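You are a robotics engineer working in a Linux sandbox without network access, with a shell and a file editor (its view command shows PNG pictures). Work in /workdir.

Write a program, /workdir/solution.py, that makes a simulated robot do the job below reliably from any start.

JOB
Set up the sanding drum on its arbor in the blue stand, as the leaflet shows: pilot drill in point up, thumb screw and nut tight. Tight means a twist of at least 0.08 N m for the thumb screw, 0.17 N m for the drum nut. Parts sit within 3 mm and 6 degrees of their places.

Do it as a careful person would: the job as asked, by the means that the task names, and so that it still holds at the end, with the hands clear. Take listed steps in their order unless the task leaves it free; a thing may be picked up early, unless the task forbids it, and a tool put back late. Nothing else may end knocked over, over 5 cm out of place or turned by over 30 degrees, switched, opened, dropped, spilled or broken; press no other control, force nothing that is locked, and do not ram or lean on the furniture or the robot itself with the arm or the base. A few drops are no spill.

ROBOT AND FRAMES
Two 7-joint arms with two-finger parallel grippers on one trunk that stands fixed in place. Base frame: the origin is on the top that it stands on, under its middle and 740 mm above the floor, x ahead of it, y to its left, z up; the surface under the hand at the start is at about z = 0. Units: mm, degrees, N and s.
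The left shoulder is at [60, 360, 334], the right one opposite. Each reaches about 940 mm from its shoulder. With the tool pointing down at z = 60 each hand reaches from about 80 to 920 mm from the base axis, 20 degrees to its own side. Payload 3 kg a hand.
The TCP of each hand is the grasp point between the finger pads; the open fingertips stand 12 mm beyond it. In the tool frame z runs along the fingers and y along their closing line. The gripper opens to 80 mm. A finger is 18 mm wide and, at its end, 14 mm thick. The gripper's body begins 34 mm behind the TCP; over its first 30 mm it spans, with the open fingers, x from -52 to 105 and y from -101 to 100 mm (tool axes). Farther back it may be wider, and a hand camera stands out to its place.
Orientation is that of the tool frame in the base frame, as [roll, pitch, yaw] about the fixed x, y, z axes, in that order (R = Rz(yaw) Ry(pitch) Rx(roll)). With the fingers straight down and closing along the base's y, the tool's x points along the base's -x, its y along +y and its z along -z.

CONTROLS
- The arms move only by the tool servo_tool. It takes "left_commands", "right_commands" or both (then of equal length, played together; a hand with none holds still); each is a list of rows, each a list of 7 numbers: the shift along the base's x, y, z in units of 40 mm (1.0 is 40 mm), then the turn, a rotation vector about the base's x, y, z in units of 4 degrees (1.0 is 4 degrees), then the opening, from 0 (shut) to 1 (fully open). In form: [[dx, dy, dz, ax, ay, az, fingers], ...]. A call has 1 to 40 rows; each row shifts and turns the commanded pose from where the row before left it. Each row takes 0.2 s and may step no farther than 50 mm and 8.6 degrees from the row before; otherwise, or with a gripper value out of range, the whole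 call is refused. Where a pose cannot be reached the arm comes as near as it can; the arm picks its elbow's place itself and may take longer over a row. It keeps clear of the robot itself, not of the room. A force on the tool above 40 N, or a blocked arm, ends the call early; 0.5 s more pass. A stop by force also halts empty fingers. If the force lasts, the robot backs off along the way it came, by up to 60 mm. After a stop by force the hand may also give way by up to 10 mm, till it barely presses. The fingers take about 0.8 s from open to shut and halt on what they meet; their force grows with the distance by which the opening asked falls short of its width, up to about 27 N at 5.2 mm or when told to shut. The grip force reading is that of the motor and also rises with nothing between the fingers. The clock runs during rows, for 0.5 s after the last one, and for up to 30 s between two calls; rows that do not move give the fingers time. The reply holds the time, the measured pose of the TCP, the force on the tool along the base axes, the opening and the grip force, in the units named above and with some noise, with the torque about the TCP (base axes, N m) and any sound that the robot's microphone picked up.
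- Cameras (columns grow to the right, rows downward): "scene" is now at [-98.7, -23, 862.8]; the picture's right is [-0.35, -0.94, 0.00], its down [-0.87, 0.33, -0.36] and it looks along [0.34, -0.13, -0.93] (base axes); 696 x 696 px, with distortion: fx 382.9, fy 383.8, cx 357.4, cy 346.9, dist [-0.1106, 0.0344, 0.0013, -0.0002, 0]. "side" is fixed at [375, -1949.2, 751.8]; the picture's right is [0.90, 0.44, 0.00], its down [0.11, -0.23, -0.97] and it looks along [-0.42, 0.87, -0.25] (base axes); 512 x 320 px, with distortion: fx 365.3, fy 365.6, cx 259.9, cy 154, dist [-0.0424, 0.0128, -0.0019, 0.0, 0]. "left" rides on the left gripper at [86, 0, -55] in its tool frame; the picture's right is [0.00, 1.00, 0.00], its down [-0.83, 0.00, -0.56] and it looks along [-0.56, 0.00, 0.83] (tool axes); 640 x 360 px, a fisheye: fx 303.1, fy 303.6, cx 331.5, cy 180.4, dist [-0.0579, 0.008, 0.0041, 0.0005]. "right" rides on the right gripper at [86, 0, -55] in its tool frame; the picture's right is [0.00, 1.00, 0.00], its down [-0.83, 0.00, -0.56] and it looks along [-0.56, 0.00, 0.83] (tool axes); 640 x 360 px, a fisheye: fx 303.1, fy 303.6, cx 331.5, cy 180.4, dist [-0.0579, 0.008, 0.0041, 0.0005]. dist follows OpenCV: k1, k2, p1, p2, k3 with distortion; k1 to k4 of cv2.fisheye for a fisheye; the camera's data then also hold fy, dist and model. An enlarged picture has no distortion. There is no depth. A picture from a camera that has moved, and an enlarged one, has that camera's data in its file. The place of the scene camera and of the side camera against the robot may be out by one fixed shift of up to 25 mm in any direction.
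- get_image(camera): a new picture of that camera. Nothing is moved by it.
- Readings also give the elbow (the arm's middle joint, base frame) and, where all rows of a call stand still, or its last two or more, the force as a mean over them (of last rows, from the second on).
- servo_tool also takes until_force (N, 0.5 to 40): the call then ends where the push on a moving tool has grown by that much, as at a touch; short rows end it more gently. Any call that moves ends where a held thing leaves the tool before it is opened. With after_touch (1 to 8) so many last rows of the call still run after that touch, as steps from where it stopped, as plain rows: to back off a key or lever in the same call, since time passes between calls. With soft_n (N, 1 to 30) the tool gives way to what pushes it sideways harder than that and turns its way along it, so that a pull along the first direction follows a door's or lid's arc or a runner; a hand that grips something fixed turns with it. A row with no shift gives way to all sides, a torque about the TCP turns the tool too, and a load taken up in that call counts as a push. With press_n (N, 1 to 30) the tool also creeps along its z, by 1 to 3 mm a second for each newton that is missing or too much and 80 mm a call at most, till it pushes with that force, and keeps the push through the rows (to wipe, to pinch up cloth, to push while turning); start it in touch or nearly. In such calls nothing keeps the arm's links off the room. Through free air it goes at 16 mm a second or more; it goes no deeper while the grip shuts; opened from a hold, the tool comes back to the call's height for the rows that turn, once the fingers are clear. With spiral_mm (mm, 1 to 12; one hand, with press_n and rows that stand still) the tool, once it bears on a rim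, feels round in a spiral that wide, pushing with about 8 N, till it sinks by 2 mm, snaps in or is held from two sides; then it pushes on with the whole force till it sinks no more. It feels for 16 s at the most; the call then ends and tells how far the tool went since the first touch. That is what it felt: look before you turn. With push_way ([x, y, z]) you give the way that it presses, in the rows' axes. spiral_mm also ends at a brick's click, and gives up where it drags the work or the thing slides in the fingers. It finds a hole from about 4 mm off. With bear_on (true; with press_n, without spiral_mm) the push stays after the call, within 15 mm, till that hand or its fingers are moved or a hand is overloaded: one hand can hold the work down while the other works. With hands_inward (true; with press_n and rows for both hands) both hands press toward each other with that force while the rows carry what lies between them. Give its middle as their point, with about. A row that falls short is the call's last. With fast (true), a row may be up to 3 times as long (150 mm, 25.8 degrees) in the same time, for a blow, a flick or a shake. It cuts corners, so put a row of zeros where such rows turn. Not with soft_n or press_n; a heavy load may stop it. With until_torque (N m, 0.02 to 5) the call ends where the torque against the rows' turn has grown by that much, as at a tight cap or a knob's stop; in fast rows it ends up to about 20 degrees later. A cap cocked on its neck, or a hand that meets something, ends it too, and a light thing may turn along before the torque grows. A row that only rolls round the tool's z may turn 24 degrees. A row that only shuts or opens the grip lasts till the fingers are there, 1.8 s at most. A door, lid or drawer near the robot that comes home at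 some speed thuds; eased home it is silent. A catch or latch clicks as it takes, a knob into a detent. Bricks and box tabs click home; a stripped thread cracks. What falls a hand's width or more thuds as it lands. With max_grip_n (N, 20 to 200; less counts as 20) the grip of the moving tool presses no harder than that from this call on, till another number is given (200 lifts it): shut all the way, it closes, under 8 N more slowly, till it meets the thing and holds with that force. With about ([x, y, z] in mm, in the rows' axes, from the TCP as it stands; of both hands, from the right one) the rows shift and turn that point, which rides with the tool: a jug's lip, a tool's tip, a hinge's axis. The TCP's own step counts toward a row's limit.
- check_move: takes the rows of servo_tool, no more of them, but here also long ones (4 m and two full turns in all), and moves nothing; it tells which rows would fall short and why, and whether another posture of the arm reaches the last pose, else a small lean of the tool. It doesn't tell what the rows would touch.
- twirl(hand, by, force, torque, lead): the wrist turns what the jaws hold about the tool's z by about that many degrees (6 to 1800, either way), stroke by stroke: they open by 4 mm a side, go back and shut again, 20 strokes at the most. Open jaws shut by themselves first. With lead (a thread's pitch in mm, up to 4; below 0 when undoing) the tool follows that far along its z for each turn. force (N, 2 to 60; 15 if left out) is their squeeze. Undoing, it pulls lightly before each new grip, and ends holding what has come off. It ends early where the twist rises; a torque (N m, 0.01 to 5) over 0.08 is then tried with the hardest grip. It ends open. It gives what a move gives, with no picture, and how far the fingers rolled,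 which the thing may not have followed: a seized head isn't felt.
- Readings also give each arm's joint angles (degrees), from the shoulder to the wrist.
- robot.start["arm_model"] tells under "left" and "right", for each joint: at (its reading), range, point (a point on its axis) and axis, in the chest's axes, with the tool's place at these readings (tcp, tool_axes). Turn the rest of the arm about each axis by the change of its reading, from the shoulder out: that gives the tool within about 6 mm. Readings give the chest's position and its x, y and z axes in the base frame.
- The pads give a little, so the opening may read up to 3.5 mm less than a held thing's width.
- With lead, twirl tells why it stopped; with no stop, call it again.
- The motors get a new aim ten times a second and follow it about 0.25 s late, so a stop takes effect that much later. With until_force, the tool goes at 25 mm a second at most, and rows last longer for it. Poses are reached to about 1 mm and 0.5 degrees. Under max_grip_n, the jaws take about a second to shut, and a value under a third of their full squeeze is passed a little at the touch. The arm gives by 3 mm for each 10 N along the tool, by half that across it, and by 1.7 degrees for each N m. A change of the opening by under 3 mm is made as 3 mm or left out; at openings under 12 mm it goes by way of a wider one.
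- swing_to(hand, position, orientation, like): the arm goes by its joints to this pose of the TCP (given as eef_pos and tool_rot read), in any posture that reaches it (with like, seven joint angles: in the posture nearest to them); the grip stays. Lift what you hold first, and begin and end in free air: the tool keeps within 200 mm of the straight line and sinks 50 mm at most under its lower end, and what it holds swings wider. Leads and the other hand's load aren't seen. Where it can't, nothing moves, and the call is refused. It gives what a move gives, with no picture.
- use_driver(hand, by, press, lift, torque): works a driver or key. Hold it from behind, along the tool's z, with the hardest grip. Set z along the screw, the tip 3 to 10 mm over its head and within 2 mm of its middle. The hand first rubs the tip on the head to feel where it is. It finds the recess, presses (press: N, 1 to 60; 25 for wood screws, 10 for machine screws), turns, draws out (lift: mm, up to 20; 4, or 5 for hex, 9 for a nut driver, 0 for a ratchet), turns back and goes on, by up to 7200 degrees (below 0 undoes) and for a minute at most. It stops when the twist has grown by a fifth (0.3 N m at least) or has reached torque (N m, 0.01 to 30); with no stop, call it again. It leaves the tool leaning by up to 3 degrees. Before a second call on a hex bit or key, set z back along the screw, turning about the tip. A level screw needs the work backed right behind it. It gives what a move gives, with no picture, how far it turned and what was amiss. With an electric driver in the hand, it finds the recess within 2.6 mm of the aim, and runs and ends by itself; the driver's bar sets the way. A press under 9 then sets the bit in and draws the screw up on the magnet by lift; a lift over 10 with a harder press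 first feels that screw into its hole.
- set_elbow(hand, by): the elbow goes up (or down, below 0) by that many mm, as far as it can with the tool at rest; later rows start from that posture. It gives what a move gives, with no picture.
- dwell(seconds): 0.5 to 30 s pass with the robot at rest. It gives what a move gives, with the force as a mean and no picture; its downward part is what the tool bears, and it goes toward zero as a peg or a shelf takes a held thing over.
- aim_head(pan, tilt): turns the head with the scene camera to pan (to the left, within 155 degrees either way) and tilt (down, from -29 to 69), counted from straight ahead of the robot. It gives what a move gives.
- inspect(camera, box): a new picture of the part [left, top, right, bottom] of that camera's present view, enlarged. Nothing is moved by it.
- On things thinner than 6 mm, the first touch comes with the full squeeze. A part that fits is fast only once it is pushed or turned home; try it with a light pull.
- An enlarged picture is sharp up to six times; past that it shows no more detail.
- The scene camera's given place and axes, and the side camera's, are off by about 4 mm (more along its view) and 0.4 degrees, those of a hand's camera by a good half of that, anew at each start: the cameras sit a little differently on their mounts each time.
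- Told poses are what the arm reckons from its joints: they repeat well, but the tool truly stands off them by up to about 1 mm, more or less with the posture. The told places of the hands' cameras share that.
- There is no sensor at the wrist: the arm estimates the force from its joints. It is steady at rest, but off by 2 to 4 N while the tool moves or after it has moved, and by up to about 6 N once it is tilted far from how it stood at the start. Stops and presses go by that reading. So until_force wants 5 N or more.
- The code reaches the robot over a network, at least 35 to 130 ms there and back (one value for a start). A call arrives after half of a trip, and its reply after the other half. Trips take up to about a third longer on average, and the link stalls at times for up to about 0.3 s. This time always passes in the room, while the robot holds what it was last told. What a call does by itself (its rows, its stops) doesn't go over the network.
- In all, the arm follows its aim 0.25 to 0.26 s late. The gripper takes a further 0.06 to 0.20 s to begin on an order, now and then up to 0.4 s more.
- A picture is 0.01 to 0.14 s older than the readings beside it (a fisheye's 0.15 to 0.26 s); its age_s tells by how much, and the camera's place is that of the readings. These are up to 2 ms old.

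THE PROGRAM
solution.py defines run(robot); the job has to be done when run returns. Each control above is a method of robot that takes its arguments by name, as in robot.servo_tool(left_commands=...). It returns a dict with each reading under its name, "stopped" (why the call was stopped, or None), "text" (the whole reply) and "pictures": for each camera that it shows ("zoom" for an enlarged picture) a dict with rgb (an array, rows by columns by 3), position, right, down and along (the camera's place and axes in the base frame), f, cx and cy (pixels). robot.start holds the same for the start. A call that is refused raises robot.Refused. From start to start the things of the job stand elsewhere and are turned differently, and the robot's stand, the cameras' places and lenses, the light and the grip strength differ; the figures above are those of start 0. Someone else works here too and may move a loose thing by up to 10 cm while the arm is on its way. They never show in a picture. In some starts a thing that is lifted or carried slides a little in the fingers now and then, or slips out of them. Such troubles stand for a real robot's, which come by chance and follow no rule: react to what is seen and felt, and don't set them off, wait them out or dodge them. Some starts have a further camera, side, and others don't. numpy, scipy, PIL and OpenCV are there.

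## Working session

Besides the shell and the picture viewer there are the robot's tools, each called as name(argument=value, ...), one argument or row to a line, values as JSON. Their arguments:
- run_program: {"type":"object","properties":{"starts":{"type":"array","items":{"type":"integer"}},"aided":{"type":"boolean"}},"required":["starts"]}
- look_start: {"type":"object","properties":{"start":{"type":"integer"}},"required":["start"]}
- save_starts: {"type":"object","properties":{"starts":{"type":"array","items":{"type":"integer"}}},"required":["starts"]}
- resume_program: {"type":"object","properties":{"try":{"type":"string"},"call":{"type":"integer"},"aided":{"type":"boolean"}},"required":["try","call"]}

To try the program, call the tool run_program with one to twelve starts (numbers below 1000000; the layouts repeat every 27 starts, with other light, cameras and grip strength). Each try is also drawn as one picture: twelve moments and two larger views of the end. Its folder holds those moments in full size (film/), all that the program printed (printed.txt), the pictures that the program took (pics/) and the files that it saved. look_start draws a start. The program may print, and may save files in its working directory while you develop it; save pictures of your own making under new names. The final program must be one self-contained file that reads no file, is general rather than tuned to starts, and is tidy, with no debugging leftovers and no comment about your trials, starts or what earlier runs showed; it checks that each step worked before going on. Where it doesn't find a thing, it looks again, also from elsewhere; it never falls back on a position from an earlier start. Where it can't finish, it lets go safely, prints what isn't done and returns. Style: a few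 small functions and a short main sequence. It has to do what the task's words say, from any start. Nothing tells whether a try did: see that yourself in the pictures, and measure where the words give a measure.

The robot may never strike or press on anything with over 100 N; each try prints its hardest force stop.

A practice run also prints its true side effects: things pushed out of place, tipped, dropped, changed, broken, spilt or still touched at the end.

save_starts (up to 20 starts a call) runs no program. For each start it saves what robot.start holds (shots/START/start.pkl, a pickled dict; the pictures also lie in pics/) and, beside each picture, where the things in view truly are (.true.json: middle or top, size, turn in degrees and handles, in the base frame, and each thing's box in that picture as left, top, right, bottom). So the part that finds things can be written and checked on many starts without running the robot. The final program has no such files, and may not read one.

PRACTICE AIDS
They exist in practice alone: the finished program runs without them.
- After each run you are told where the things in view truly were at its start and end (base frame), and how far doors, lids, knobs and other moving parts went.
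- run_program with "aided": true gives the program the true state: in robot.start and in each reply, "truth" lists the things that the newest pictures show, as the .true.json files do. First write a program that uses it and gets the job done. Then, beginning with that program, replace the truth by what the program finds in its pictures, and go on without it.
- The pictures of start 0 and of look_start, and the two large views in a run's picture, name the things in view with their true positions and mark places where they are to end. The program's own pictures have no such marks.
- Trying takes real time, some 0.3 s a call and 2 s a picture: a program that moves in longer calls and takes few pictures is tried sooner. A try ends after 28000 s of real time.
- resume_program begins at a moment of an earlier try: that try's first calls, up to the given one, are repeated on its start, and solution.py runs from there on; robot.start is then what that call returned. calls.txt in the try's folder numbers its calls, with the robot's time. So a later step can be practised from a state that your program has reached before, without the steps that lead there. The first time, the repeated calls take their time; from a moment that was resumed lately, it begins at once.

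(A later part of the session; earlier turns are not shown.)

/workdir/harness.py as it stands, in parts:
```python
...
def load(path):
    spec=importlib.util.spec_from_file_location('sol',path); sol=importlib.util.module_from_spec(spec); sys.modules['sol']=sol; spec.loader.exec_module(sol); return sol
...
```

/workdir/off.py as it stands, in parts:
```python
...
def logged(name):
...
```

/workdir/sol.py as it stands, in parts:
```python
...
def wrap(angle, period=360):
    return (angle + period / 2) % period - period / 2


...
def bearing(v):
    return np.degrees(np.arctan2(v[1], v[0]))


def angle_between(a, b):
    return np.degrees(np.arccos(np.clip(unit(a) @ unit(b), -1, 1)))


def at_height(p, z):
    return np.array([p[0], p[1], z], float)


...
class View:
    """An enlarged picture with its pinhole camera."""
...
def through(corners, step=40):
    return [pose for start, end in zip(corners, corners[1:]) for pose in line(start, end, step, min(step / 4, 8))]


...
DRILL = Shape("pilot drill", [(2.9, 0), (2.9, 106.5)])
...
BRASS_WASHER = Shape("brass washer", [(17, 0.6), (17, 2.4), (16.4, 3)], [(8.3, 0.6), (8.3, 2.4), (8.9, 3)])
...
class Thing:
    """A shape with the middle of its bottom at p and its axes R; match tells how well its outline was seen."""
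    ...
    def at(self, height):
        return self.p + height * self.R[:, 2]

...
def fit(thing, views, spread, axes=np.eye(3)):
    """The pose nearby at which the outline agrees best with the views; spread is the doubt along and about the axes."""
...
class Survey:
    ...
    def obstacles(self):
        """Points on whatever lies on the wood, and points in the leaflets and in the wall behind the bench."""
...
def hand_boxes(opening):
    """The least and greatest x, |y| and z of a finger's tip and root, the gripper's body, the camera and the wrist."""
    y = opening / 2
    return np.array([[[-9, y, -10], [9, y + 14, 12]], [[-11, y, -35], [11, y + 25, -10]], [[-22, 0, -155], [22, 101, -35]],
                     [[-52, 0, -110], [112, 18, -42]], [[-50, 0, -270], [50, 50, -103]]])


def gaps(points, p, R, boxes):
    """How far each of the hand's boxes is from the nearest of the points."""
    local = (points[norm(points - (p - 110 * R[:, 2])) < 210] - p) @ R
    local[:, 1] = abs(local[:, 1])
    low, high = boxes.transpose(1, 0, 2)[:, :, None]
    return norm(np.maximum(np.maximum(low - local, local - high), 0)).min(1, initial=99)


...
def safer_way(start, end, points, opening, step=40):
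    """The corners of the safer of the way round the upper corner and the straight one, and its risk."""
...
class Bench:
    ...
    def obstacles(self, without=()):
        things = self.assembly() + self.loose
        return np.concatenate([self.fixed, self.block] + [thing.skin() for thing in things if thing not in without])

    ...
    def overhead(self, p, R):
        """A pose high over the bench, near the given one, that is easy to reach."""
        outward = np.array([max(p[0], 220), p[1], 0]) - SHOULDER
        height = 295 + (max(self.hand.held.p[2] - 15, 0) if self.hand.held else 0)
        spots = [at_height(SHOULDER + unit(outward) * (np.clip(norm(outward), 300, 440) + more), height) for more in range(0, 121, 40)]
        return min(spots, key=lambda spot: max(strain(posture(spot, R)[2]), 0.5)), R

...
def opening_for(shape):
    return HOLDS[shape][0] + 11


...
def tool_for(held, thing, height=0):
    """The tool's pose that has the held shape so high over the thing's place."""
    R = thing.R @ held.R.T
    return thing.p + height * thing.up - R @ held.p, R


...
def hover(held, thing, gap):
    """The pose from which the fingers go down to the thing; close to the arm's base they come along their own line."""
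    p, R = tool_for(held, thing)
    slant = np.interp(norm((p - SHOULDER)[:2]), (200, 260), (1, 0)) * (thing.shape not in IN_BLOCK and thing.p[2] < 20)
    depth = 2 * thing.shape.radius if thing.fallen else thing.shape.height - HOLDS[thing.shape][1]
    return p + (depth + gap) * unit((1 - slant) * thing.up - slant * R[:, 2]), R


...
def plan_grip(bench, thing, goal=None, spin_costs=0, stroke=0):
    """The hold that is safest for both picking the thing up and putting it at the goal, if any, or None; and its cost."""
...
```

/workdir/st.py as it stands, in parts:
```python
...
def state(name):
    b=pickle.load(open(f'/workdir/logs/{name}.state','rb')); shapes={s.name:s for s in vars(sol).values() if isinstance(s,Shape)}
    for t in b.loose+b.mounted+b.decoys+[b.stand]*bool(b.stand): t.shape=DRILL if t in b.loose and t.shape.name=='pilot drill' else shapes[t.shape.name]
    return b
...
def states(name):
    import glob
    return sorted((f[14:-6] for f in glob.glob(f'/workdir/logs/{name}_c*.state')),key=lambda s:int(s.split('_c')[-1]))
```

```bash
cd /workdir; for L in 0 14 x545 x550; do echo == $L; grep -E "DROP|pressed|rubbed|confirm|STEP mount" logs/k1_$L.txt | awk '/DROP/{p=1} p' | awk '/sleeve/{n++} n<5' | cut -c1-130 | sed -E 's/ v[0-9]+ / /; s/err.*//' ; done
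```

```text
== 0
786s c369 DROP rubber ring [2.9  2.18 0.  ]
797s c375 confirm <ring [ 355.  -133.7  106.1] t1.7 m0.07 
814s c383 pressed [ 356.  -134.6  188.7] 22.71
823s c384 rubbed [ 354.4 -134.4  186. ]
826s c385 pressed [ 355.  -133.8  166.3]
837s c392 confirm <ring [ 354.6 -134.4  116.3] t0.4 m0.30 
837s c392 STEP mount rubber ring 73.50
899s c428 DROP rubber ring [ 0.6  -3.85  0.  ]
909s c434 confirm <ring [ 354.8 -134.6  116.7] t0.3 m0.31 
928s c442 pressed [ 355.9 -133.5  184.2] 18.20
936s c443 rubbed [ 355.3 -134.8  182.9]
938s c444 pressed [ 355.3 -134.1  180.3]
949s c451 confirm <ring [ 354.8 -134.6  116.5] t0.2 m0.32 
1056s c506 confirm <ring [ 355.7 -134.9  128.6] t0.6 m0.25 
1056s c506 STEP mount rubber ring 85.50
1061s c510 confirm <ring [ 355.3 -134.5  128.4] t0.5 m0.26 
1075s c516 pressed [ 355.7 -133.8  189.7] 23.70
1084s c517 rubbed [ 354.5 -134.2  187.6]
1087s c518 pressed [ 355.1 -134.3  165.8]
1096s c523 confirm <ring [ 355.2 -134.3  140.6] t0.3 m0.32 
1096s c523 STEP mount sanding sleeve 61.50
1155s c557 DROP sanding sleeve [2.13 2.17 0.  ]
1164s c563 confirm <sleeve [ 356.5 -131.4  113.6] t0.6 m0.16 
1183s c571 pressed [ 355.9 -134.7  179.5] 13.48
1191s c572 rubbed [ 355.6 -135.   178. ]
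1194s c573 pressed [ 355.5 -136.4  170.5]
1205s c580 confirm <sleeve [ 354.3 -134.6  113.8] t0.9 m0.15 
== 14
301s c149 DROP wide washer [2.16 3.18 0.  ]
312s c157 confirm <washer [304.9 -85.  117.4] t0.5 m0.09 
332s c165 pressed [305.3 -85.3 180.4] 14.39
341s c166 rubbed [304.9 -85.6 178.3]
343s c167 pressed [304.8 -85.6 166. ]
355s c174 confirm <washer [305.3 -85.5 113.5] t0.3 m0.55 
355s c174 STEP mount rubber ring 61.50
410s c207 DROP rubber ring [3.24 1.31 0.  ]
420s c213 confirm <ring [307.1 -84.5 153.9] t0.9 m0.10 
438s c221 pressed [304.7 -85.7 188. ] 21.99
447s c222 rubbed [305.1 -86.  186. ]
450s c223 pressed [304.9 -85.2 166. ]
462s c230 confirm <ring [305.1 -84.7 116.8] t0.3 m0.36 
462s c230 STEP mount rubber ring 73.50
519s c261 DROP rubber ring [-2.36 -3.48  0.  ]
529s c267 confirm <ring [305.1 -84.8 117. ] t0.2 m0.37 
548s c275 pressed [305.8 -84.3 189. ] 23.00
556s c276 rubbed [305.1 -86.4 188.1]
558s c277 pressed [307.6 -83.5 180.6]
570s c284 confirm <ring [304.8 -85.4 116.9] t0.2 m0.38 
682s c339 confirm <ring [305.3 -85.4 140.6] t0.2 m0.37 
682s c339 STEP mount rubber ring 85.50
686s c343 confirm <ring [305.4 -85.8 140.8] t0.1 m0.36 
686s c343 STEP mount sanding sleeve 61.50
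742s c377 DROP sanding sleeve [-2.72  3.32  0.  ]
752s c383 confirm <sleeve [302.  -84.6 112.8] t3.2 m0.17 
768s c389 pressed [305.5 -84.6 188.3] 22.30
777s c390 rubbed [304.4 -86.6 186.5]
780s c391 pressed [305.5 -87.  168.9]
792s c398 confirm <sleeve [305.9 -86.1 114.2] t1.5 m0.19 
== x545
887s c363 DROP wide washer [-3.66 -0.74  0.  ]
897s c371 confirm <washer [304.7 -84.6 159.9] t3.1 m0.08 
916s c379 pressed [305.8 -85.9 179.6] 13.60
924s c380 rubbed [304.3 -87.5 177.8]
926s c381 pressed [304.9 -86.2 165.9]
939s c388 confirm <washer [304.7 -85.9 113.3] t0.2 m0.54 
939s c388 STEP mount rubber ring 61.50
999s c420 DROP rubber ring [-2.16 -3.38  0.  ]
1014s c428 confirm <ring [303.  -86.5 152.8] t1.5 m0.08 
1032s c436 pressed [305.6 -85.7 187.9] 21.89
1041s c437 rubbed [305.9 -85.8 186.2]
1042s c438 pressed [306.1 -84.6 184.2]
1055s c445 confirm <ring [304.3 -86.  152.3] t0.5 m0.10 
1162s c498 confirm <ring [304.9 -86.6 128. ] t0.6 m0.37 
1162s c498 STEP mount rubber ring 73.50
1212s c528 DROP rubber ring [ 1.78 -2.67  0.  ]
1222s c534 confirm <ring [305.  -86.7 127.9] t0.7 m0.28 
1222s c534 STEP mount rubber ring 85.50
1227s c538 confirm <ring [304.8 -86.7 127.9] t0.4 m0.25 
1242s c544 pressed [306.  -86.  187.7] 21.70
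1251s c545 rubbed [304.8 -86.6 185.4]
1253s c546 pressed [304.3 -86.3 166.2]
1262s c551 confirm <ring [304.7 -85.6 140.1] t0.3 m0.39 
1262s c551 STEP mount sanding sleeve 61.50
1310s c580 DROP sanding sleeve [-0.48  3.24  0.  ]
1321s c586 confirm <sleeve [305.8 -83.3 118.2] t0.8 m0.19 
1338s c592 pressed [305.2 -86.5 177.4] 11.40
1347s c593 rubbed [305.  -86.4 175.7]
1349s c594 pressed [306.  -87.7 169.8]
1361s c601 confirm <sleeve [305.4 -87.5 115. ] t0.5 m0.21 
== x550
850s c340 DROP wide washer [ 2.09 -1.52  0.  ]
863s c348 confirm <washer [304.  -82.9 146.9] t0.9 m0.10 
883s c356 pressed [304.9 -84.6 180.5] 14.50
891s c357 rubbed [305.1 -85.9 177.9]
893s c358 pressed [305.5 -85.1 166.9]
905s c365 confirm <washer [304.6 -85.  113.3] t0.1 m0.49 
905s c365 STEP mount rubber ring 61.50
958s c394 DROP rubber ring [-0.38  2.58  0.  ]
970s c402 confirm <ring [304.5 -83.2 108.5] t1.7 m0.07 
989s c410 pressed [304.5 -85.7 187.4] 21.39
998s c411 rubbed [305.  -85.3 185.6]
999s c412 pressed [305.7 -85.5 184.1]
1011s c419 confirm <ring [304.1 -85.6 152.9] t1.1 m0.08 
1124s c473 confirm <ring [304.2 -85.  128.4] t0.1 m0.32 
1124s c473 STEP mount rubber ring 73.50
1177s c504 DROP rubber ring [ 3.91 -1.26  0.  ]
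1186s c510 confirm <ring [304.4 -85.  128.1] t0.4 m0.22 
1186s c510 STEP mount rubber ring 85.50
1191s c514 confirm <ring [304.4 -85.1 128.2] t0.4 m0.20 
1206s c520 pressed [305.  -84.9 188.2] 22.20
1214s c521 rubbed [304.4 -85.8 186.2]
1217s c522 pressed [305.  -84.8 165.8]
1225s c527 confirm <ring [304.7 -85.2 140.4] t0.2 m0.32 
1225s c527 STEP mount sanding sleeve 61.50
1270s c557 DROP sanding sleeve [ 1.11 -3.16  0.  ]
1281s c563 confirm <sleeve [305.2 -86.3 113. ] t1.9 m0.14 
1301s c571 pressed [304.  -84.5 178. ] 12.01
1309s c572 rubbed [306.1 -85.  176.7]
1311s c573 pressed [305.2 -82.5 170.1]
1323s c580 confirm <sleeve [305.8 -86.  114.8] t0.9 m0.16 
```

```bash
cd /workdir && awk '/STEP mount sanding arbor/{exit} {print}' logs/k1_x550.txt | grep -v found | cut -c1-230 | head -60
```

```text
8s c5 v-1 STEP clear_the_stand
45s c39 v17 stands [0.54 0.57 0.41 0.41 0.59 0.63] -88.08
45s c39 v17 stand <stand [304.5 -85.2   0. ] t0.0 m0.00> [-0.21 -0.15  0.05  0.02  0.01  0.01]
45s c39 v17 leaflet [ 435. -104.] 2 0.91
82s c43 v19 rod 0.30 0.09
82s c43 v19 plan wide washer 2.78 10.00
82s c43 v19 plan sanding sleeve 1.01 0.00
82s c43 v19 plan drum nut inf None
82s c43 v19 plan drum nut 18.90 10.00
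82s c43 v19 plan drum nut 18.90 10.00
82s c43 v19 plan drum nut 18.90 10.00
82s c43 v19 plan drum nut 18.90 10.00
117s c47 v21 examined <nut [384.6 -78.9  -0.1] t1.0 m0.60 err[-0.5 -0.  -0.6] T(t0 y100)>
117s c47 v21 plan drum nut 27.31 0.00
128s c50 v22 last look <nut [383.7 -78.7   0. ] t0.0 m0.47 err[-1.3  0.3 -0.5] T(t0 y100)> 0.81 [-0.76  0.39  0.  ]
135s c55 v22 short 0.61 F [-0.3  0.  -0.9] M [ 0.1  -0.04  0.02]
137s c56 v22 gripped 26.60 [ 0.61 -0.2  15.7 ]
137s c57 v23 in hand <nut [384.1 -78.9  -0. ] t0.0 m0.47 err[-0.9  0.1 -0.5] T(t0 y101)> change 0.54 [-0.46 -0.21  0.83] 0.15 0.49 0.49 w 26.60 TRUE[-0.2  0.2  9.7]
156s c65 v23 laid down <nut [ 528. -416.    0.] t0.0 m0.00 err[ 0.   1.  -0.5] T(t0 y-173)> 1
156s c65 v23 plan rubber ring 16.72 45.00
156s c65 v23 plan rubber ring 7.41 25.00
156s c65 v23 plan rubber ring 7.41 25.00
156s c65 v23 plan rubber ring 7.41 25.00
156s c65 v23 plan rubber ring 7.41 25.00
179s c71 v25 examined <ring [ 225.8 -194.1   -0.3] t0.4 m0.51 err[-0.2 -0.1 -0.3] T(t0 y-153)>
179s c71 v25 plan rubber ring 7.54 25.00
188s c74 v26 last look <ring [ 225.6 -194.4    0. ] t0.0 m0.26 err[-0.4 -0.4  0. ] T(t0 y-153)> 0.52 [-0.27 -0.33  0.  ]
195s c79 v26 short 0.39 F [-1.2  1.   1.4] M [ 0.19 -0.25  0.09]
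197s c80 v26 gripped 34.00 [-4.64  0.   16.6 ]
197s c81 v27 in hand <ring [ 226.1 -194.5   -0. ] t0.0 m0.26 err[-0.9 -0.5 -0. ] T(t1 y-154)> change 0.51 [-0.94 -0.26  0.32] 0.27 0.27 0.27 w 34.00 TRUE[-3.  -0.3 10.8]
206s c86 v28 in hand <ring [ 383.5 -415.2   48.8] t0.0 m0.26 err[-0.5 -0.2 -0.2] T(t1 y-154)> change 0.20 [-0.29 -0.04  0.41] 0.33 0.46 0.46 w 33.90 TRUE[-2.4 -0.2 10.8]
214s c91 v28 stopped stopped in row 7 (right hand): the force on the tool changed by as much as  [ 385.9 -413.5   17. ] F [-0.2  0.4  3.3] M [ 0.31 -0.07  0.14]
214s c91 v28 slid 3.00 F [-0.2  0.4  3.3] M [ 0.31 -0.07  0.14]
217s c93 v28 put down <ring [ 384. -416.    4.] t0.0 m0.00 err[-1. -1.  4.] T(t0 y-154)>
217s c93 v28 plan rubber ring 15.43 45.00
217s c93 v28 plan rubber ring 11.69 35.00
217s c93 v28 plan rubber ring 2.98 10.00
217s c93 v28 plan brass washer inf None
217s c93 v28 plan brass washer 13.13 25.00
217s c93 v28 plan brass washer 13.13 25.00
217s c93 v28 plan brass washer 13.13 25.00
217s c93 v28 plan brass washer 13.13 25.00
265s c101 v30 examined <washer [300.3 -41.2  10.1] t10.7 m0.72 err[-0.5 -0.1 -1.5] T(t11 y-76)>
265s c101 v30 plan brass washer 16.22 35.00
279s c104 v30 stopped stopped in row 8 (right hand): the force on the tool passed its limit at 40 [311.5 -37.2  86.1] F [-1.6  1.5  3.3] M [ 0.02 -0.28 -0.09]
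279s c104 v30 PRINT Trying again: stopped in row 8 (right hand): the force on the tool passed its limit at 40 N (the readings are from after the stop); the commanded pose is now the measured one
284s c106 v30 STEP clear_the_stand
302s c126 v42 leaflet [ 434. -102.] 2 0.91
337s c130 v44 rod 0.30 0.09
337s c130 v44 plan wide washer 2.94 10.00
337s c130 v44 plan sanding sleeve 1.22 0.00
337s c130 v44 plan rubber ring 1.91 0.00
337s c130 v44 plan rubber ring 3.31 10.00
337s c130 v44 plan rubber ring 15.61 45.00
337s c130 v44 plan rubber ring 12.02 35.00
337s c130 v44 plan brass washer inf None
337s c130 v44 plan brass washer 19.85 20.00
337s c130 v44 plan brass washer 19.85 20.00
337s c130 v44 plan brass washer 19.85 20.00
337s c130 v44 plan brass washer 19.85 20.00
```

```bash
cd /workdir && awk '/STEP mount sanding arbor/{exit} {print}' logs/k1_x550.txt | grep -v -E "found|plan (rubber|wide|sand)|rod|leaflet" | uniq | cut -c1-150 | tail -n +36; echo; awk '/STEP mount sanding arbor/{exit} {print}' logs/k1_x545.txt | grep -v -E "found|plan (rubber|wide|sand)|rod|leaflet" | uniq | cut -c1-170 | head -50
```

```text
452s c163 v60 plan drum nut 0.69 0.00
452s c163 v60 plan brass washer inf None
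452s c163 v60 plan brass washer 32.59 40.00
495s c169 v62 examined <washer [300.  -41.1   9.4] t11.0 m0.79 err[-0.7  0.  -2.1] T(t11 y-76)>
495s c169 v62 plan brass washer 29.15 35.00
511s c172 v62 stopped stopped in row 8 (right hand): the force on the tool passed its limit at 40 [311.  -37.8  86.1] F [-1.9  1.9  2.3] M [-0.07 -0.1
511s c172 v62 PRINT Trying again: stopped in row 8 (right hand): the force on the tool passed its limit at 40 N (the readings are from after the stop)
516s c174 v62 STEP clear_the_stand
574s c200 v76 plan drum nut 4.58 10.00
574s c200 v76 plan brass washer inf None
574s c200 v76 plan brass washer 23.96 30.00
574s c200 v76 plan brass washer 33.97 30.00
616s c206 v78 examined <washer [300.5 -41.   10.3] t10.7 m0.77 err[-0.2  0.1 -1.2] T(t11 y-76)>
616s c206 v78 plan brass washer 34.24 35.00
634s c211 v79 last look <washer [300.2 -41.1  10.4] t10.7 m0.78 err[-0.6 -0.1 -1.2] T(t11 y-76)> 1.00 [-0.35 -0.13  0.07]
641s c216 v79 short 0.71 F [-2.2  0.9  0.6] M [ 0.26 -0.11  0.11]
643s c218 v79 gripped 32.30 [-9.7   0.   14.44]
643s c219 v80 in hand <washer [300.1 -41.3  10.4] t10.7 m0.78 err[-0.6 -0.2 -1.1] T(t11 y-76)> change 0.71 [ 0.48  0.56 -0.35] 0.50 0.71 0.72 w 32.30 
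655s c224 v81 in hand <washer [ 454.4 -416.    49.2] t0.3 m0.65 err[ 0.4  1.  -0.3] T(t0 y22)> change 1.13 [-0.22 -0.3  -0.9 ] 0.43 0.65 0.65 w 32.30 
662s c229 v81 stopped stopped in row 8 (right hand): the force on the tool changed by as much as  [ 456.4 -416.2   16.8] F [-1.6 -1.5  0.8] M [ 0.2  -
662s c229 v81 slid 3.02 F [-1.6 -1.5  0.8] M [ 0.2  -0.01  0.01]
666s c231 v81 put down <washer [ 456. -416.    4.] t0.0 m0.00 err[0.  1.  3.5] T(t0 y23)>

9s c5 v-1 STEP clear_the_stand
47s c39 v17 stands [0.69 0.69 0.61 0.54 0.74 0.73] -91.94
47s c39 v17 stand <stand [305.1 -85.7   0. ] t0.0 m0.00> [ 1.1   0.09 -5.6  -0.04  0.29 -0.01]
84s c43 v19 plan drum nut 10.62 20.00
117s c47 v21 examined <ring [ 206.9 -193.9   -0.7] t0.5 m0.55 err[-0.1 -0.9 -0.7] T(t0 y-91)>
129s c52 v22 last look <ring [ 206.4 -193.9    0. ] t0.0 m0.39 err[-0.6 -0.9  0. ] T(t0 y-91)> 0.75 [-0.58  0.02  0.  ]
136s c57 v22 short -0.40 F [ 1.6  0.8 -0.2] M [ 0.12  0.11 -0.08]
139s c58 v22 gripped 34.10 [-4.78  0.   15.75]
139s c59 v23 in hand <ring [ 206.7 -193.9   -0. ] t0.0 m0.39 err[-0.3 -0.9 -0. ] T(t1 y-91)> change 0.10 [-0.61 -0.08  0.47] 0.20 0.32 0.37 w 34.10 TRUE[-3.2  0.   9.9]
141s c60 v23 stopped stopped in row 6 (right hand): the held thing left the tool; the commanded  [ 210.8 -182.2   55.2] F [ 1.8 -0.5 -1.2] M [ 0.17  0.27 -0.2 ]
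141s c60 v23 PRINT Trying again: stopped in row 6 (right hand): the held thing left the tool; the commanded pose is now the measured one
146s c62 v23 STEP clear_the_stand
200s c86 v37 plan drum nut 10.76 20.00
238s c92 v39 examined <ring [ 211.2 -184.5   -0.6] t0.4 m0.63 err[ 0.2 -0.5 -0.6] T(t0 y-86)>
247s c95 v40 last look <ring [ 210.9 -184.3    0. ] t0.0 m0.40 err[-0.1 -0.3  0. ] T(t0 y-86)> 0.67 [-0.3   0.04  0.  ]
252s c98 v40 short -0.21 F [1.7 0.7 0.7] M [-0.08  0.06 -0.08]
254s c99 v40 gripped 33.80 [-5.1   0.   15.94]
254s c100 v41 in hand <ring [ 211.  -184.4    0. ] t0.0 m0.40 err[ 0.  -0.4  0. ] T(t0 y-86)> change 0.58 [-0.67 -0.42  0.72] 0.84 0.35 0.40 w 33.80 TRUE[-2.5  0.3 10.5]
264s c105 v42 in hand <ring [ 384.5 -391.5   49.3] t0.1 m0.40 err[-0.5  0.5 -0.7] T(t0 y-86)> change 0.42 [-0.71  0.2   0.19] 0.26 0.50 0.51 w 33.80 TRUE[-2.7 -0.5  9.7]
272s c110 v42 stopped stopped in row 8 (right hand): the force on the tool changed by as much as  [ 386.1 -391.8   16.5] F [1.2 1.1 1.3] M [0.07 0.03 0.02]
272s c110 v42 slid 2.89 F [1.2 1.1 1.3] M [0.07 0.03 0.02]
275s c112 v42 put down <ring [ 384. -392.    4.] t0.0 m0.00 err[0. 0. 4.] T(t0 y-86)>
275s c112 v42 plan brass washer inf None
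275s c112 v42 plan brass washer 31.97 46.38
275s c112 v42 plan brass washer 36.60 48.13
323s c120 v44 examined <washer [322.8 -49.8  11.6] t15.4 m0.78 err[ 0.4 -1.8 -0.9] T(t15 y10)>
323s c120 v44 plan brass washer 33.98 56.97
341s c123 v44 stopped stopped in row 8 (right hand): the force on the tool passed its limit at 40 [312.9 -48.   85.9] F [1.9 0.5 0.8] M [ 0.02 -0.08 -0.05]
341s c123 v44 PRINT Trying again: stopped in row 8 (right hand): the force on the tool passed its limit at 40 N (the readings are from after the stop); the commanded pose
346s c125 v44 STEP clear_the_stand
397s c147 v58 plan brass washer inf None
397s c147 v58 plan brass washer 32.72 43.01
397s c147 v58 plan brass washer 36.75 46.93
439s c153 v60 examined <washer [322.8 -49.7  11.3] t15.5 m0.75 err[ 0.4 -1.6 -1.2] T(t15 y10)>
439s c153 v60 plan brass washer 36.50 46.64
457s c158 v61 last look <washer [322.2 -49.2  11.1] t15.5 m0.84 err[-0.2 -1.2 -1.4] T(t15 y10)> 1.11 [-0.66  0.43 -0.19]
464s c163 v61 short 0.60 F [1.7 1.4 1.7] M [ 0.04  0.25 -0.1 ]
465s c164 v61 gripped 30.70 [-6.93  0.    9.58]
465s c165 v62 in hand <washer [322.5 -49.7  14. ] t14.8 m0.74 err[-0.8 -1.5  1.4] T(t17 y10)> change 2.49 [ 1.85 -0.21 -2.05] 6.71 0.68 0.74 w 30.70 TRUE[-6.3 -0.1  6.5]
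467s c166 v62 stopped stopped in row 3 (right hand): the held thing left the tool; the commanded  [320.  -45.1  40.1] F [ 1.1 -1.8  7.3] M [0.06 0.27 0.03]
467s c166 v62 PRINT Trying again: stopped in row 3 (right hand): the held thing left the tool; the commanded pose is now the measured one
472s c168 v62 STEP clear_the_stand
532s c194 v76 plan drum nut 26.53 30.00
532s c194 v76 plan drum nut 3.16 0.00
532s c194 v76 plan drum nut 3.76 0.00
567s c198 v78 examined <nut [314.5   6.8  -0.4] t0.7 m0.63 err[ 0.6 -1.2 -0.9] T(t0 y-39)>
567s c198 v78 plan drum nut 3.60 0.00
573s c201 v79 last look <nut [314.7   6.7   0. ] t0.0 m0.45 err[ 0.7 -1.3 -0.5] T(t0 y-39)> 0.73 [0.11 0.01 0.  ]
580s c206 v79 short 0.21 F [ 0.7 -0.5  1.1] M [ 0.2   0.14 -0.09]
582s c207 v79 gripped 23.20 [ 0.65  0.   15.3 ]
```

```bash
cd /workdir && cat > a.py <<'EOF'
from st import *
name='k1_x550'
print(states(name))
b=state(states(name)[1]); 
_,T=logged(name)
w=[t for k,n,ts in T if k=='examined' for t in ts if t.shape is BRASS_WASHER][0]
b.loose=[t for t in b.loose if t.shape is not BRASS_WASHER]+[w]; print(b.tried, b.hand.p, b.hand.R)
R0=b.tried[-1]
b.tried=[]
h,c=plan_grip(b,w); p,R=tool_for(h,w); print(c,p,R, R0)
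P=b.obstacles([w]); o=opening_for(w.shape); above=hover(h,w,42); print(above[0], b.overhead(*above)[0])
way,r=safer_way(b.overhead(*above),above,P,o,13); print([x[0] for x in way],r, safer_way(above,b.overhead(*above),P,o)[1])
for p,R in through(way,13)[-14:]+[hover(h,w,30),hover(h,w,20),hover(h,w,10),tool_for(h,w)]: print(p, gaps(P,p,R,hand_boxes(o)))
EOF
python3 a.py
```

```text
['k1_x550_c5', 'k1_x550_c106', 'k1_x550_c141', 'k1_x550_c174', 'k1_x550_c231', 'k1_x550_c273', 'k1_x550_c307', 'k1_x550_c365', 'k1_x550_c473', 'k1_x550_c510', 'k1_x550_c527']
[array([[-0.9 ,  0.44,  0.  ],
       [ 0.44,  0.9 ,  0.  ],
       [ 0.  ,  0.  , -1.  ]]), array([[-0.58, -0.77, -0.27],
       [-0.69,  0.64, -0.32],
       [ 0.42,  0.  , -0.91]]), array([[ 0.65, -0.72,  0.24],
       [-0.58, -0.67, -0.46],
       [ 0.49,  0.16, -0.86]])] [310.1 -31.3 125.1] [[ 0.65 -0.72  0.23]
 [-0.57 -0.67 -0.47]
 [ 0.5   0.17 -0.85]]
16.01101940140273 [302.93 -40.36  25.21] [[ 0.65 -0.72  0.24]
 [-0.58 -0.67 -0.46]
 [ 0.49  0.16 -0.86]] [[ 0.65 -0.72  0.24]
 [-0.58 -0.67 -0.46]
 [ 0.49  0.16 -0.86]]
[310.93 -38.31  69.04] [310.93 -38.31 295.  ]
[array([310.93, -38.31, 295.  ]), array([310.93, -38.31, 295.  ]), array([310.93, -38.31,  69.04])] 5.350162217006758 0
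[310.93 -38.31 232.23] [99. 99. 99. 99. 99.]
[310.93 -38.31 219.68] [99. 99. 99. 99. 99.]
[310.93 -38.31 207.13] [99. 99. 99. 99. 99.]
[310.93 -38.31 194.57] [99. 99. 99. 99. 99.]
[310.93 -38.31 182.02] [87.79 99.   99.   99.   99.  ]
[310.93 -38.31 169.47] [75.53 96.26 99.   99.   99.  ]
[310.93 -38.31 156.91] [63.39 84.45 99.   99.   99.  ]
[310.93 -38.31 144.36] [51.45 72.89 97.39 95.93 99.  ]
[310.93 -38.31 131.8 ] [39.88 61.7  86.65 89.52 90.93]
[310.93 -38.31 119.25] [28.92 50.92 75.92 83.12 80.64]
[310.93 -38.31 106.7 ] [18.18 40.18 65.18 72.72 71.08]
[310.93 -38.31  94.14] [ 7.45 29.45 54.45 62.3  62.59]
[310.93 -38.31  81.59] [ 1.47 18.72 43.71 52.06 55.62]
[310.93 -38.31  69.04] [ 0.95 10.02 32.98 42.02 49.32]
[308.77 -38.86  57.25] [ 1.32  9.84 23.27 32.6  42.45]
[306.98 -39.32  47.42] [ 2.37 10.57 16.84 24.84 36.72]
[305.19 -39.78  37.59] [ 2.38 11.57 14.79 17.36 31.  ]
[302.93 -40.36  25.21] [ 3.09 12.59 15.55  8.86 23.8 ]
```

```bash
cd /workdir && awk '/STEP mount pilot/{p=1} p' logs/k1_11.txt | grep -v -E "found <(ring|washer|sleeve|nut|screw)|rod|leaflet|halves" | sed -E 's/ F \[.*//; s/ v[0-9]+ / /; s/stopped in row//; s/\(right hand\): //; s/the commanded pose.*//; s/  +/ /g' | uniq | cut -c1-135 | head -120
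```

```text
260s c130 STEP mount pilot drill 34
272s c136 examined <drill [ 257.4 -198.1 4.3] t4.6 m0.35 err[ 1. -4. 0.2] T(t0 y90)>
272s c136 plan pilot drill 6.72 25.00
279s c139 last look <drill [ 257.2 -198.6 4.4] t4.6 m0.17 err[ 0.8 -4.4 0.2] T(t0 y90)> 0.47 [-0.21 -0.42 0.03]
287s c144 short 0.63
288s c145 gripped 5.50 [-38.88 0. 86.08]
288s c146 in hand <drill [ 255.4 -197.5 4.3] t4.6 m0.17 err[-0.9 -3.3 0.1] T(t1 y89)> change 1.35 [ 1.05 -1.09 -1.02] 0.26 0.18 0.16 w 
291s c147 place risks 0.28 290 11
295s c150 SOUND heard: thud
296s c150 stopped 4 the held thing left the tool; the commanded [ 333.5 -387.4 302. ]
296s c150 PRINT Trying again: 4 the held thing left the tool; 
351s c174 found <drill [ 449.5 -359.3 6. ] t92.5 m0.79 y-166 err[-3.7 0. 0.6] T(t90 y104)>
392s c180 examined <drill [ 449.7 -360.9 4.2] t90.9 m0.66 y-166 err[-3.7 -1.1 0.4] T(t90 y104)>
392s c180 rescue pilot drill 54.83 -80.00 -0.00 [87.49 0. 26.47]
408s c185 last look <drill [ 346.5 -386.4 2.9] t90.0 m0.76 y14 err[-0.2 -0. -0.1] T(t90 y104)> 1.13 [0.41 0.14 0. ]
415s c190 stopped 8 the force on the tool changed by as much as [ 435.2 -364.3 13.8]
415s c190 short -0.03
418s c192 gripped 4.60 [88.6 0. 27.34]
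418s c193 in hand <drill [ 346.3 -386.8 2.9] t90.0 m0.76 y14 err[-0.3 -0.3 -0.1] T(t90 y104)> change 0.41 [-0.16 -0.27 0.55] 0.13 0.60 
428s c195 stopped 5 the held thing left the tool; the commanded [ 433.4 -364.5 220.1]
428s c195 PRINT Trying again: 5 the held thing left the tool; 
484s c219 found <drill [ 410.9 -371.5 9.4] t94.0 m0.69 y-128 err[-2. -3.7 2.6] T(t90 y-37)>
523s c225 examined <drill [ 411.5 -367.4 2.9] t90.0 m0.73 y-127 err[-0.6 -0.4 -0.1] T(t90 y-37)>
523s c225 rescue pilot drill 30.53 80.00 0.77 [-55.83 -68.94 20.89]
544s c230 last look <drill [ 410.3 -369.1 2.9] t90.0 m0.34 y-127 err[-1.7 -2. -0.1] T(t90 y-37)> 0.47 [-1.23 -1.52 0. ]
550s c235 short -0.18
553s c237 stopped 1 the force on the tool passed its limit at 40 [ 355.1 -443.7 13.7]
553s c237 gripped 13.70 [-58.8 -70.77 21.24]
553s c237 PRINT Trying again: the pilot drill is not between the fingers
553s c238 stopped 1 the force on the tool passed its limit at 40 [ 354.6 -443.7 13.7]
611s c263 found <drill [ 357.2 -442.1 16.5] t97.3 m0.70 y94 err[-0.1 5.3 6.5] T(t90 y5)>
650s c269 examined <drill [ 357. -444.1 3.5] t90.4 m0.69 y95 err[-0.8 3.7 0.1] T(t90 y5)>
650s c269 rescue pilot drill 25.92 65.00 0.64 [-58.45 -57.85 40.69]
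664s c274 last look <drill [ 347.6 -337.8 2.9] t90.0 m0.57 y-85 err[-0.5 0.4 -0.1] T(t90 y5)> 0.85 [-0.07 0.19 0. ]
670s c279 stopped 7 the force on the tool passed its limit at 40 [ 356.3 -428.6 15.2]
670s c279 short 0.12
673s c281 gripped 0.00 [-76.64 0. 55.63]
673s c281 PRINT Trying again: the pilot drill is not between the fingers
730s c305 found <drill [ 393.9 -149.8 18.3] t96.1 m0.80 y-89 err[ 45.1 193.5 9.5] T(t90 y1)>
765s c309 examined <drill [ 394.6 -152.4 10.2] t89.8 m0.45 y-90 err[ 44.8 190.6 7.4] T(t90 y1)>
765s c309 rescue pilot drill 19.18 64.81 -0.34 [-46.84 20.52 35.68]
799s c312 last look <drill [ 395.9 -152.6 10.2] t89.8 m0.49 y-90 err[ 46.1 190.4 7.4] T(t90 y1)> 1.08 [ 1.32 -0.17 0. ]
805s c317 stopped 6 the force on the tool changed by as much as [ 395.5 -213.5 26.9]
805s c317 short 4.18
807s c318 stopped 4 the force on the tool changed by as much as [ 395.4 -213.4 26.8]
807s c318 short 4.07
807s c318 PRINT Trying again: something is in the fingers' way at the pilot drill
866s c344 found <drill [ 351.4 -448.7 12.9] t95.5 m0.73 y91 err[0.1 4. 4.6] T(t90 y1)>
905s c350 examined <drill [ 350.9 -449.8 3.5] t90.5 m0.68 y92 err[-0.8 3.2 0.1] T(t90 y1)>
905s c350 rescue pilot drill 21.05 -45.00 -0.34 [52.57 30.78 70.03]
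918s c355 last look <drill [ 347.8 -343. 2.9] t90.0 m0.75 y-88 err[-0.7 -0. -0.1] T(t90 y1)> 1.12 [0.01 0.44 0. ]
924s c360 stopped 8 the force on the tool changed by as much as [ 351.9 -436.6 15.8]
924s c360 short 0.58
927s c362 stopped 1 the force on the tool passed its limit at 40 [ 351.7 -438.9 20.9]
927s c362 gripped 0.00 [54.54 0. 80.71]
927s c362 PRINT Trying again: the pilot drill is not between the fingers
984s c386 found <drill [ 384.8 -337.8 3.3] t89.0 m0.70 y-99 err[-0.5 0.8 1.3] T(t90 y-8)>
1025s c392 examined <drill [ 384.2 -338.7 3.2] t90.1 m0.71 y-98 err[-0.6 -0.2 0.1] T(t90 y-8)>
1025s c392 rescue pilot drill 5.03 -60.00 0.00 [72.83 -0. 56.36]
1040s c397 last look <drill [ 384.3 -338.7 2.9] t90.0 m0.80 y-98 err[-0.5 -0.1 -0.1] T(t90 y-8)> 1.14 [0.16 0.05 0. ]
1047s c402 stopped 7 the force on the tool changed by as much as [ 371.1 -429.1 15. ]
1047s c402 short -0.29
1049s c404 gripped 4.60 [72.98 0. 56.71]
1049s c405 in hand <drill [ 383.7 -338.6 2.9] t90.0 m0.80 y-98 err[ 0. -0.1 -0.1] T(t90 y-9)> change 0.47 [-0.03 0.17 -0.55] 0.10 0.73 
1062s c410 in hand <drill [ 254.7 -196.8 53.3] t0.4 m0.80 err[-0.3 0.8 0.3] T(t0 y-76)> change 0.36 [0.27 0.1 0.09] 0.22 0.71 0.71 w 4.
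1068s c415 stopped 3 the force on the tool changed by as much as [ 266.8 -204.2 128.1]
1068s c415 slid 35.32
1086s c417 stopped 2 the force on the tool changed by as much as [ 265.6 -206.3 125.9]
1086s c417 twisted None 33.17
1111s c425 laid down <drill [271.6 -77.2 2.9] t90.0 m0.00 y10 err[-1.3 0.3 -0.1] T(t90 y101)> 5.73
1116s c429 examined <drill [273.1 -78.3 2.7] t89.8 m0.70 y11 err[ 0.1 -0.1 -0.1] T(t90 y101)>
1116s c429 rescue pilot drill 0.00 80.00 -0.00 [-87.49 0. 26.47]
1128s c432 last look <drill [272.2 -78.5 2.9] t90.0 m0.61 y11 err[-0.7 -0.2 -0.1] T(t90 y101)> 0.87 [-0.83 -0.15 0. ]
1135s c437 stopped 8 the force on the tool changed by as much as [361.3 -60.8 13.9]
1135s c437 short 0.12
1137s c439 gripped 4.60 [-86.77 0. 27.61]
1137s c440 in hand <drill [272.5 -77.9 2.9] t90.0 m0.61 y11 err[-0.4 0.5 -0.1] T(t90 y101)> change 0.38 [-0.16 0.3 0.16] 0.02 0.49 0.49
1148s c445 in hand <drill [ 255.7 -197.2 53.4] t0.3 m0.61 err[-0.1 -0.4 -0.6] T(t0 y-25)> change 1.22 [ 0.77 -0.2 0.65] 0.18 0.55 0.54 
1154s c450 stopped 3 the force on the tool changed by as much as [ 266.1 -193.6 125.6]
1154s c450 slid 34.07
1172s c451 twisted None 33.27
1196s c459 laid down <drill [271.6 -58.8 2.9] t90.0 m0.00 y-10 err[-1.3 -0.3 -0.1] T(t90 y80)> 5.73
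1201s c463 examined <drill [272.9 -58.3 2.9] t89.6 m0.66 y-10 err[-0. -0.1 0.3] T(t90 y80)>
1201s c463 rescue pilot drill 0.76 -60.00 -0.00 [72.83 -0. 56.36]
1218s c466 last look <drill [272.9 -58.1 2.9] t90.0 m0.76 y-10 err[ 0. 0.2 -0.1] T(t90 y80)> 1.18 [0.09 0.2 0. ]
1222s c468 stopped 9 the force on the tool changed by as much as [363.4 -74.4 15.1]
1222s c468 short -0.19
1224s c470 gripped 4.60 [72.75 0. 57.5 ]
1224s c471 in hand <drill [272.8 -58.7 2.9] t90.0 m0.76 y-10 err[-0.1 -0.2 -0.1] T(t90 y80)> change 0.64 [-0.05 0.44 -0.41] 0.01 0.70 0
1236s c476 in hand <drill [ 255.8 -197. 53.3] t0.3 m0.76 err[-0.4 0.8 0.3] T(t0 y-76)> change 0.86 [-0.31 0.08 -0.75] 0.17 0.71 0.71 w 
1242s c481 stopped 3 the force on the tool changed by as much as [ 267.1 -204.3 127.8]
1242s c481 slid 34.73
1259s c482 twisted None 33.23
1284s c490 laid down <drill [271.6 -58.8 2.9] t90.0 m0.00 y-10 err[-2.3 -0.3 -0.1] T(t90 y80)> 5.73
1290s c494 examined <drill [273.2 -58.9 2.8] t90.0 m0.72 y-10 err[-0.6 -0.4 -0.2] T(t90 y80)>
1290s c494 rescue pilot drill 4.73 65.00 -0.00 [-50.34 0. 36.91]
1306s c497 last look <drill [272.9 -58.6 2.9] t90.0 m0.46 y-10 err[-0.9 -0.1 -0.1] T(t90 y80)> 0.64 [-0.29 0.31 0. ]
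1313s c502 short -0.12
1315s c504 gripped 4.60 [-51.44 0. 37.34]
1315s c505 in hand <drill [272.9 -59.7 2.9] t90.0 m0.46 y-10 err[ 0.1 0. -0.1] T(t90 y80)> change 0.86 [-0.49 0.29 -0.41] 0.08 0.39 0.3
1326s c510 in hand <drill [ 255.1 -197. 53.8] t0.1 m0.46 err[-0.8 -0. -0.2] T(t0 y-24)> change 1.20 [ 1.16 -0.76 -0.14] 0.29 0.43 0.43 
1332s c515 stopped 3 the force on the tool changed by as much as [ 266.6 -193.3 98.2]
1332s c515 slid 34.47
1349s c516 twisted None 33.25
1371s c524 laid down <drill [ 338. -637.8 2.9] t90.0 m0.00 y-160 err[ 1.4 1.4 -0.1] T(t90 y-70)> 9.26
1377s c528 examined <drill [ 336.4 -639.3 2.9] t89.5 m0.70 y-160 err[-0.3 -0.1 0.4] T(t90 y-70)>
1377s c528 rescue pilot drill 1.36 70.00 -0.00 [-53.56 0. 32.11]
1390s c531 last look <drill [ 336.3 -639.2 2.9] t90.0 m0.53 y-160 err[-0.4 -0. -0.1] T(t90 y-70)> 0.83 [-0.11 -0.04 0. ]
1397s c536 stopped 9 the force on the tool changed by as much as [ 278.5 -660. 14.6]
1397s c536 short -0.16
1399s c538 gripped 4.60 [-53.47 0. 32.76]
1399s c539 in hand <drill [ 336.1 -638.6 2.9] t90.0 m0.53 y-160 err[-0.5 0.3 -0.1] T(t90 y-70)> change 0.35 [-0.05 0.26 -0.1 ] 0.12 0.3
1410s c544 in hand <drill [ 254.3 -197.6 52.9] t0.1 m0.53 err[0.4 0.3 0.9] T(t2 y-25)> change 2.19 [ 0.14 -0.14 2.09] 2.06 0.39 0.45 w 
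1416s c549 stopped 3 the force on the tool changed by as much as [ 267.9 -193.1 98.2]
1416s c549 slid 35.44
1434s c551 stopped 2 the force on the tool changed by as much as [ 268.3 -195.8 96. ]
1434s c551 twisted None 33.40
1457s c559 laid down <drill [ 412.4 -689.2 2.9] t90.0 m0.00 y170 err[ 0.3 0.3 -0.1] T(t90 y-100)> 7.88
1457s c559 PRINT Trying again: there is no room to take the pilot drill to its place
1513s c583 found <drill [ 405.4 -683.6 34. ] t107.9 m0.53 y172 err[-4.5 3.3 14.1] T(t90 y-100)>
```

```bash
cd /workdir && tail -n 40 logs/k1_11.txt | grep -v -E "found <(ring|washer|sleeve|nut|screw)|rod|leaflet|halves" | sed -E 's/ F \[.*//; s/ v[0-9]+ / /; s/  +/ /g' | cut -c1-150 | head -24; grep -hE "(examined|found) <drill" logs/[ghik]1_*.txt | grep -v " y-\?[0-9]* err" | sed -E 's/.*(examined|found) <drill \[[^]]*\]/\1/' | grep examined | tr '\n' ';' | sed 's/examined//g; s/ y[-0-9]*)>/)/g'; echo; grep -E "<drill" logs/k1_11.txt | head -3 | cut -c1-150
```

```text
4191s c1470 found <drill [ 387.8 -724.5 0.2] t88.7 m0.70 y120 err[ 0.1 -0. -1.5] T(t90 y-150)>
4228s c1474 examined <drill [ 387.2 -725. 2.8] t89.8 m0.72 y120 err[-0.5 -0.5 -0.1] T(t90 y-150)>
4228s c1474 rescue pilot drill 11.00 80.00 -0.17 [-86.14 15.63 26.24]
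4260s c1477 last look <drill [ 387.1 -724.8 2.9] t90.0 m0.56 y120 err[-0.5 -0.3 -0.1] T(t90 y-150)> 0.78 [-0.03 0.2 0. ]
4267s c1482 stopped stopped in row 8 (right hand): the force on the tool passed its limit at 40 [ 341.5 -646. 13.6]
4267s c1482 short -0.18
4269s c1484 gripped 4.60 [-87.61 0. 27.51]
4269s c1485 in hand <drill [ 372.9 -731.6 2.9] t90.0 m0.56 y110 err[-0.1 0. -0.1] T(t90 y-160)> change 0.58 [-0.26 -0.4 -0.11] 0.00 0.53 0.54 w 4.60 T
4274s c1488 REFUSED [] [ 341.9 -646.5 307.8] [ 293.45 -171.58 307.51] [29.92 10.86 0 121.67 12.27 126.38 9.40]
4276s c1490 REFUSED [] [ 342.1 -646.4 307.4] [ 293.45 -171.58 307.51] [29.92 10.86 0 121.67 12.27 126.38 9.40]
4276s c1492 REFUSED [0.50] [ 341.8 -646.6 307.3] [ 293.45 -171.58 307.51] [29.92 10.86 0 121.67 12.27 126.38 9.40]
4277s c1494 REFUSED [0 0.33 0.67 1] [ 341.9 -646.5 307.3] [ 293.45 -171.58 307.51] [29.92 10.86 0 121.67 12.27 126.38 9.40]
4278s c1495 PRINT Trying again: the arm finds no way to its aim
4279s c1497 REFUSED [] [ 341.9 -646.5 307.4] [ 293.45 -171.58 307.51] [29.92 10.86 0 121.67 12.27 126.38 9.40]
4280s c1499 REFUSED [] [ 341.9 -646.5 307.3] [ 293.45 -171.58 307.51] [29.92 10.86 0 121.67 12.27 126.38 9.40]
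4281s c1501 REFUSED [0.50] [ 341.9 -646.5 307.3] [ 293.45 -171.58 307.51] [29.92 10.86 0 121.67 12.27 126.38 9.40]
4282s c1503 REFUSED [0 0.33 0.67 1] [ 341.9 -646.5 307.3] [ 293.45 -171.58 307.51] [29.92 10.86 0 121.67 12.27 126.38 9.40]
4284s c1506 REFUSED [] [ 341.7 -646.6 308.2] [ 293.45 -171.58 307.51] [29.92 10.86 0 121.67 12.27 126.38 9.40]
4296s c1512 in hand <drill [ 256. -197.4 52.7] t0.2 m0.56 err[-0.1 0.5 0.7] T(t0 y-26)> change 1.12 [0.48 0.35 0.68] 0.26 0.54 0.56 w 4.60 TRUE[-34.2 
4300s c1515 stopped stopped in row 3 (right hand): the force on the tool changed by as much as [ 266.3 -193.8 127.4]
4300s c1515 slid 35.04
4317s c1516 twisted None 33.96
4348s c1524 laid down <drill [271.6 -58.8 2.9] t90.0 m0.00 y-10 err[-0.3 0.7 -0.1] T(t90 y80)> 17.73
Traceback (most recent call last):
86s c43 v19 found <drill [ 256.9 -192.9    4.1] t1.9 m0.65 err[ 0.7 -1.5  0. ] T(t0 y90)>
272s c136 v41 examined <drill [ 257.4 -198.1    4.3] t4.6 m0.35 err[ 1.  -4.   0.2] T(t0 y90)>
279s c139 v42 last look <drill [ 257.2 -198.6    4.4] t4.6 m0.17 err[ 0.8 -4.4  0.2] T(t0 y90)> 0.47 [-0.21 -0.42  0.03]
```

```bash
cd /workdir && grep -n "def logged" -A14 *.py | head -30; grep -n "def truth_of" -A8 cand.py; ls logs/[hik]1_*.pkl | wc -l
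```

```text
off.py:49:def logged(name):
off.py-50-    V={}; T=[]
off.py-51-    with open(f'/workdir/logs/{name}.pkl','rb') as f:
off.py-52-        while True:
off.py-53-            try: r=pickle.load(f)
off.py-54-            except Exception: break
off.py-55-            if r[0]=='view':
off.py-56-                d=r[1]; v=View.__new__(View); v.__dict__.update(d); v.rgb=np.ascontiguousarray(cv2.imdecode(d['rgb'],1)[...,::-1]); v.fields={}; V[d['n']]=v
off.py-57-            else: T.append((r[1],r[2],[Thing(SHAPES[n],p,R) for n,p,R in r[3]]))
off.py-58-    return V,T
off.py-59-
off.py-60-def surveys(name):
off.py-61-    "list of (views, truth) for each survey in a log"
off.py-62-    V=list(logged(name)[0].values()); out=[]; n=0
off.py-63-    while n<len(V):
3:def truth_of(V):
4-    T={}
5-    for v in V:
6-        for t in v.truth: T[(t['name'],tuple(t['centre']))]=t
7-    return list(T.values())
8-def each(name,most=3):
9-    b=state(states(name)[1]); S=surveys(name)
10-    for V in S:
11-        for v in V: v.correct(b.hand.mount)
19
```

```bash
cd /workdir && cat > a.py <<'EOF'
from st import *
import glob
ims=[]
for f in sorted(glob.glob('logs/[hik]1_*.pkl')):
    name=f[5:-4]
    V={};ex=None;found=None
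    with open(f,'rb') as fh:
        while not ex:
            try: r=pickle.load(fh)
            except Exception: break
            if r[0]=='view': V[r[1]['n']]=r[1]
            elif r[1] in('found','examined') and r[3][0][0]=='pilot drill':
                t=Thing(DRILL,*r[3][0][1:])
                if r[1]=='found': found=t
                else: ex=t; n=r[2]
    if not ex: continue
    views=[]
    for k in (n-1,n):
        d=V[k]; v=View.__new__(View); v.__dict__.update(d); v.rgb=np.ascontiguousarray(cv2.imdecode(d['rgb'],1)[...,::-1]); v.fields={}; views.append(v)
    T=[t for v in views for t in v.truth if t['name']=='pilot drill'][0]; c=np.array(T['centre'])
    up=Thing(DRILL,at_height(found.at(70),4)); s=fit(up,views,[2,2,0,0,0,0])
    az=[bearing(v.origin-ex.p) for v in views]; el=[90-angle_between(v.origin-ex.at(75),Z) for v in views]
    print(name,'found',(found.p-c)[:2],'old',(ex.p-c)[:2],'new',(s.p-c)[:2],round(s.match,2),'az',np.round(az),round(abs(wrap(az[0]-az[1]))),'el',np.round(el))
EOF
python3 a.py
```

```text
h1_11 found [-0.72 -2.93] old [-0.35  0.46] new [-0.45  0.38] 0.4 az [103.  -1.] 104 el [76. 52.]
h1_14 found [ 0.56 -0.99] old [0.37 0.35] new [ 0.28 -0.47] 0.35 az [-100.   -1.] 99 el [60. 60.]
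h1_16 found [1.14 3.43] old [0.33 2.22] new [0.26 1.75] 0.34 az [-79.  21.] 100 el [61. 59.]
h1_8 found [ 0.2  -0.16] old [0.35 1.05] new [0.3 0.7] 0.39 az [-80.  19.] 99 el [59. 60.]
h1_x331 found [-1.22  1.22] old [-0.16 -0.01] new [-0.11  0.02] 0.36 az [-101.  139.] 120 el [65. 64.]
h1_x395 found [0.08 0.97] old [-0.1   0.63] new [-0.17  0.35] 0.38 az [ -21. -120.] 99 el [61. 61.]
h1_x480 found [ 0.02 -0.78] old [ 0.43 -0.77] new [ 0.26 -0.29] 0.35 az [ -80. -180.] 100 el [60. 61.]
i1_11 found [ 1.69 -2.53] old [ 0.06 -0.56] new [-0.04 -0.3 ] 0.38 az [-49. 111.] 160 el [68. 69.]
i1_x392 found [ 0.38 -0.16] old [ 0.35 -0.06] new [ 0.15 -0.09] 0.39 az [ 29. -70.] 100 el [60. 60.]
i1_x395 found [0.85 0.09] old [-0.34  0.6 ] new [-0.23  0.28] 0.41 az [ 29. -71.] 100 el [61. 61.]
i1_x470 found [0.88 1.04] old [0.82 0.04] new [0.93 0.07] 0.37 az [-91. 169.] 101 el [61. 61.]
i1_x600 found [-0.41 -0.32] old [-0.06 -0.63] new [-0.07 -0.36] 0.4 az [ 30. -70.] 100 el [60. 60.]
i1_x606 found [ 0.1 -1.7] old [-0.7  -0.66] new [-0.68 -1.01] 0.4 az [ 29. -69.] 98 el [60. 60.]
k1_0 found [0.06 0.38] old [-0.02  0.77] new [0.12 0.4 ] 0.39 az [ 29. -70.] 99 el [61. 61.]
k1_11 found [ 1.89 -2.89] old [ 2.4  -8.13] new [-0.37 -0.01] 0.36 az [-47. 111.] 158 el [69. 68.]
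k1_14 found [-1.21 -0.61] old [-0.27 -1.27] new [ 0.06 -0.55] 0.41 az [ 31. -69.] 100 el [60. 59.]
k1_x545 found [-0.38 -0.73] old [ 0.24 -1.15] new [ 0.31 -1.29] 0.4 az [ 29. -70.] 99 el [61. 61.]
k1_x550 found [-1.04  0.02] old [-0.44  0.23] new [-0.56 -0.19] 0.37 az [ 29. -70.] 100 el [60. 60.]
```

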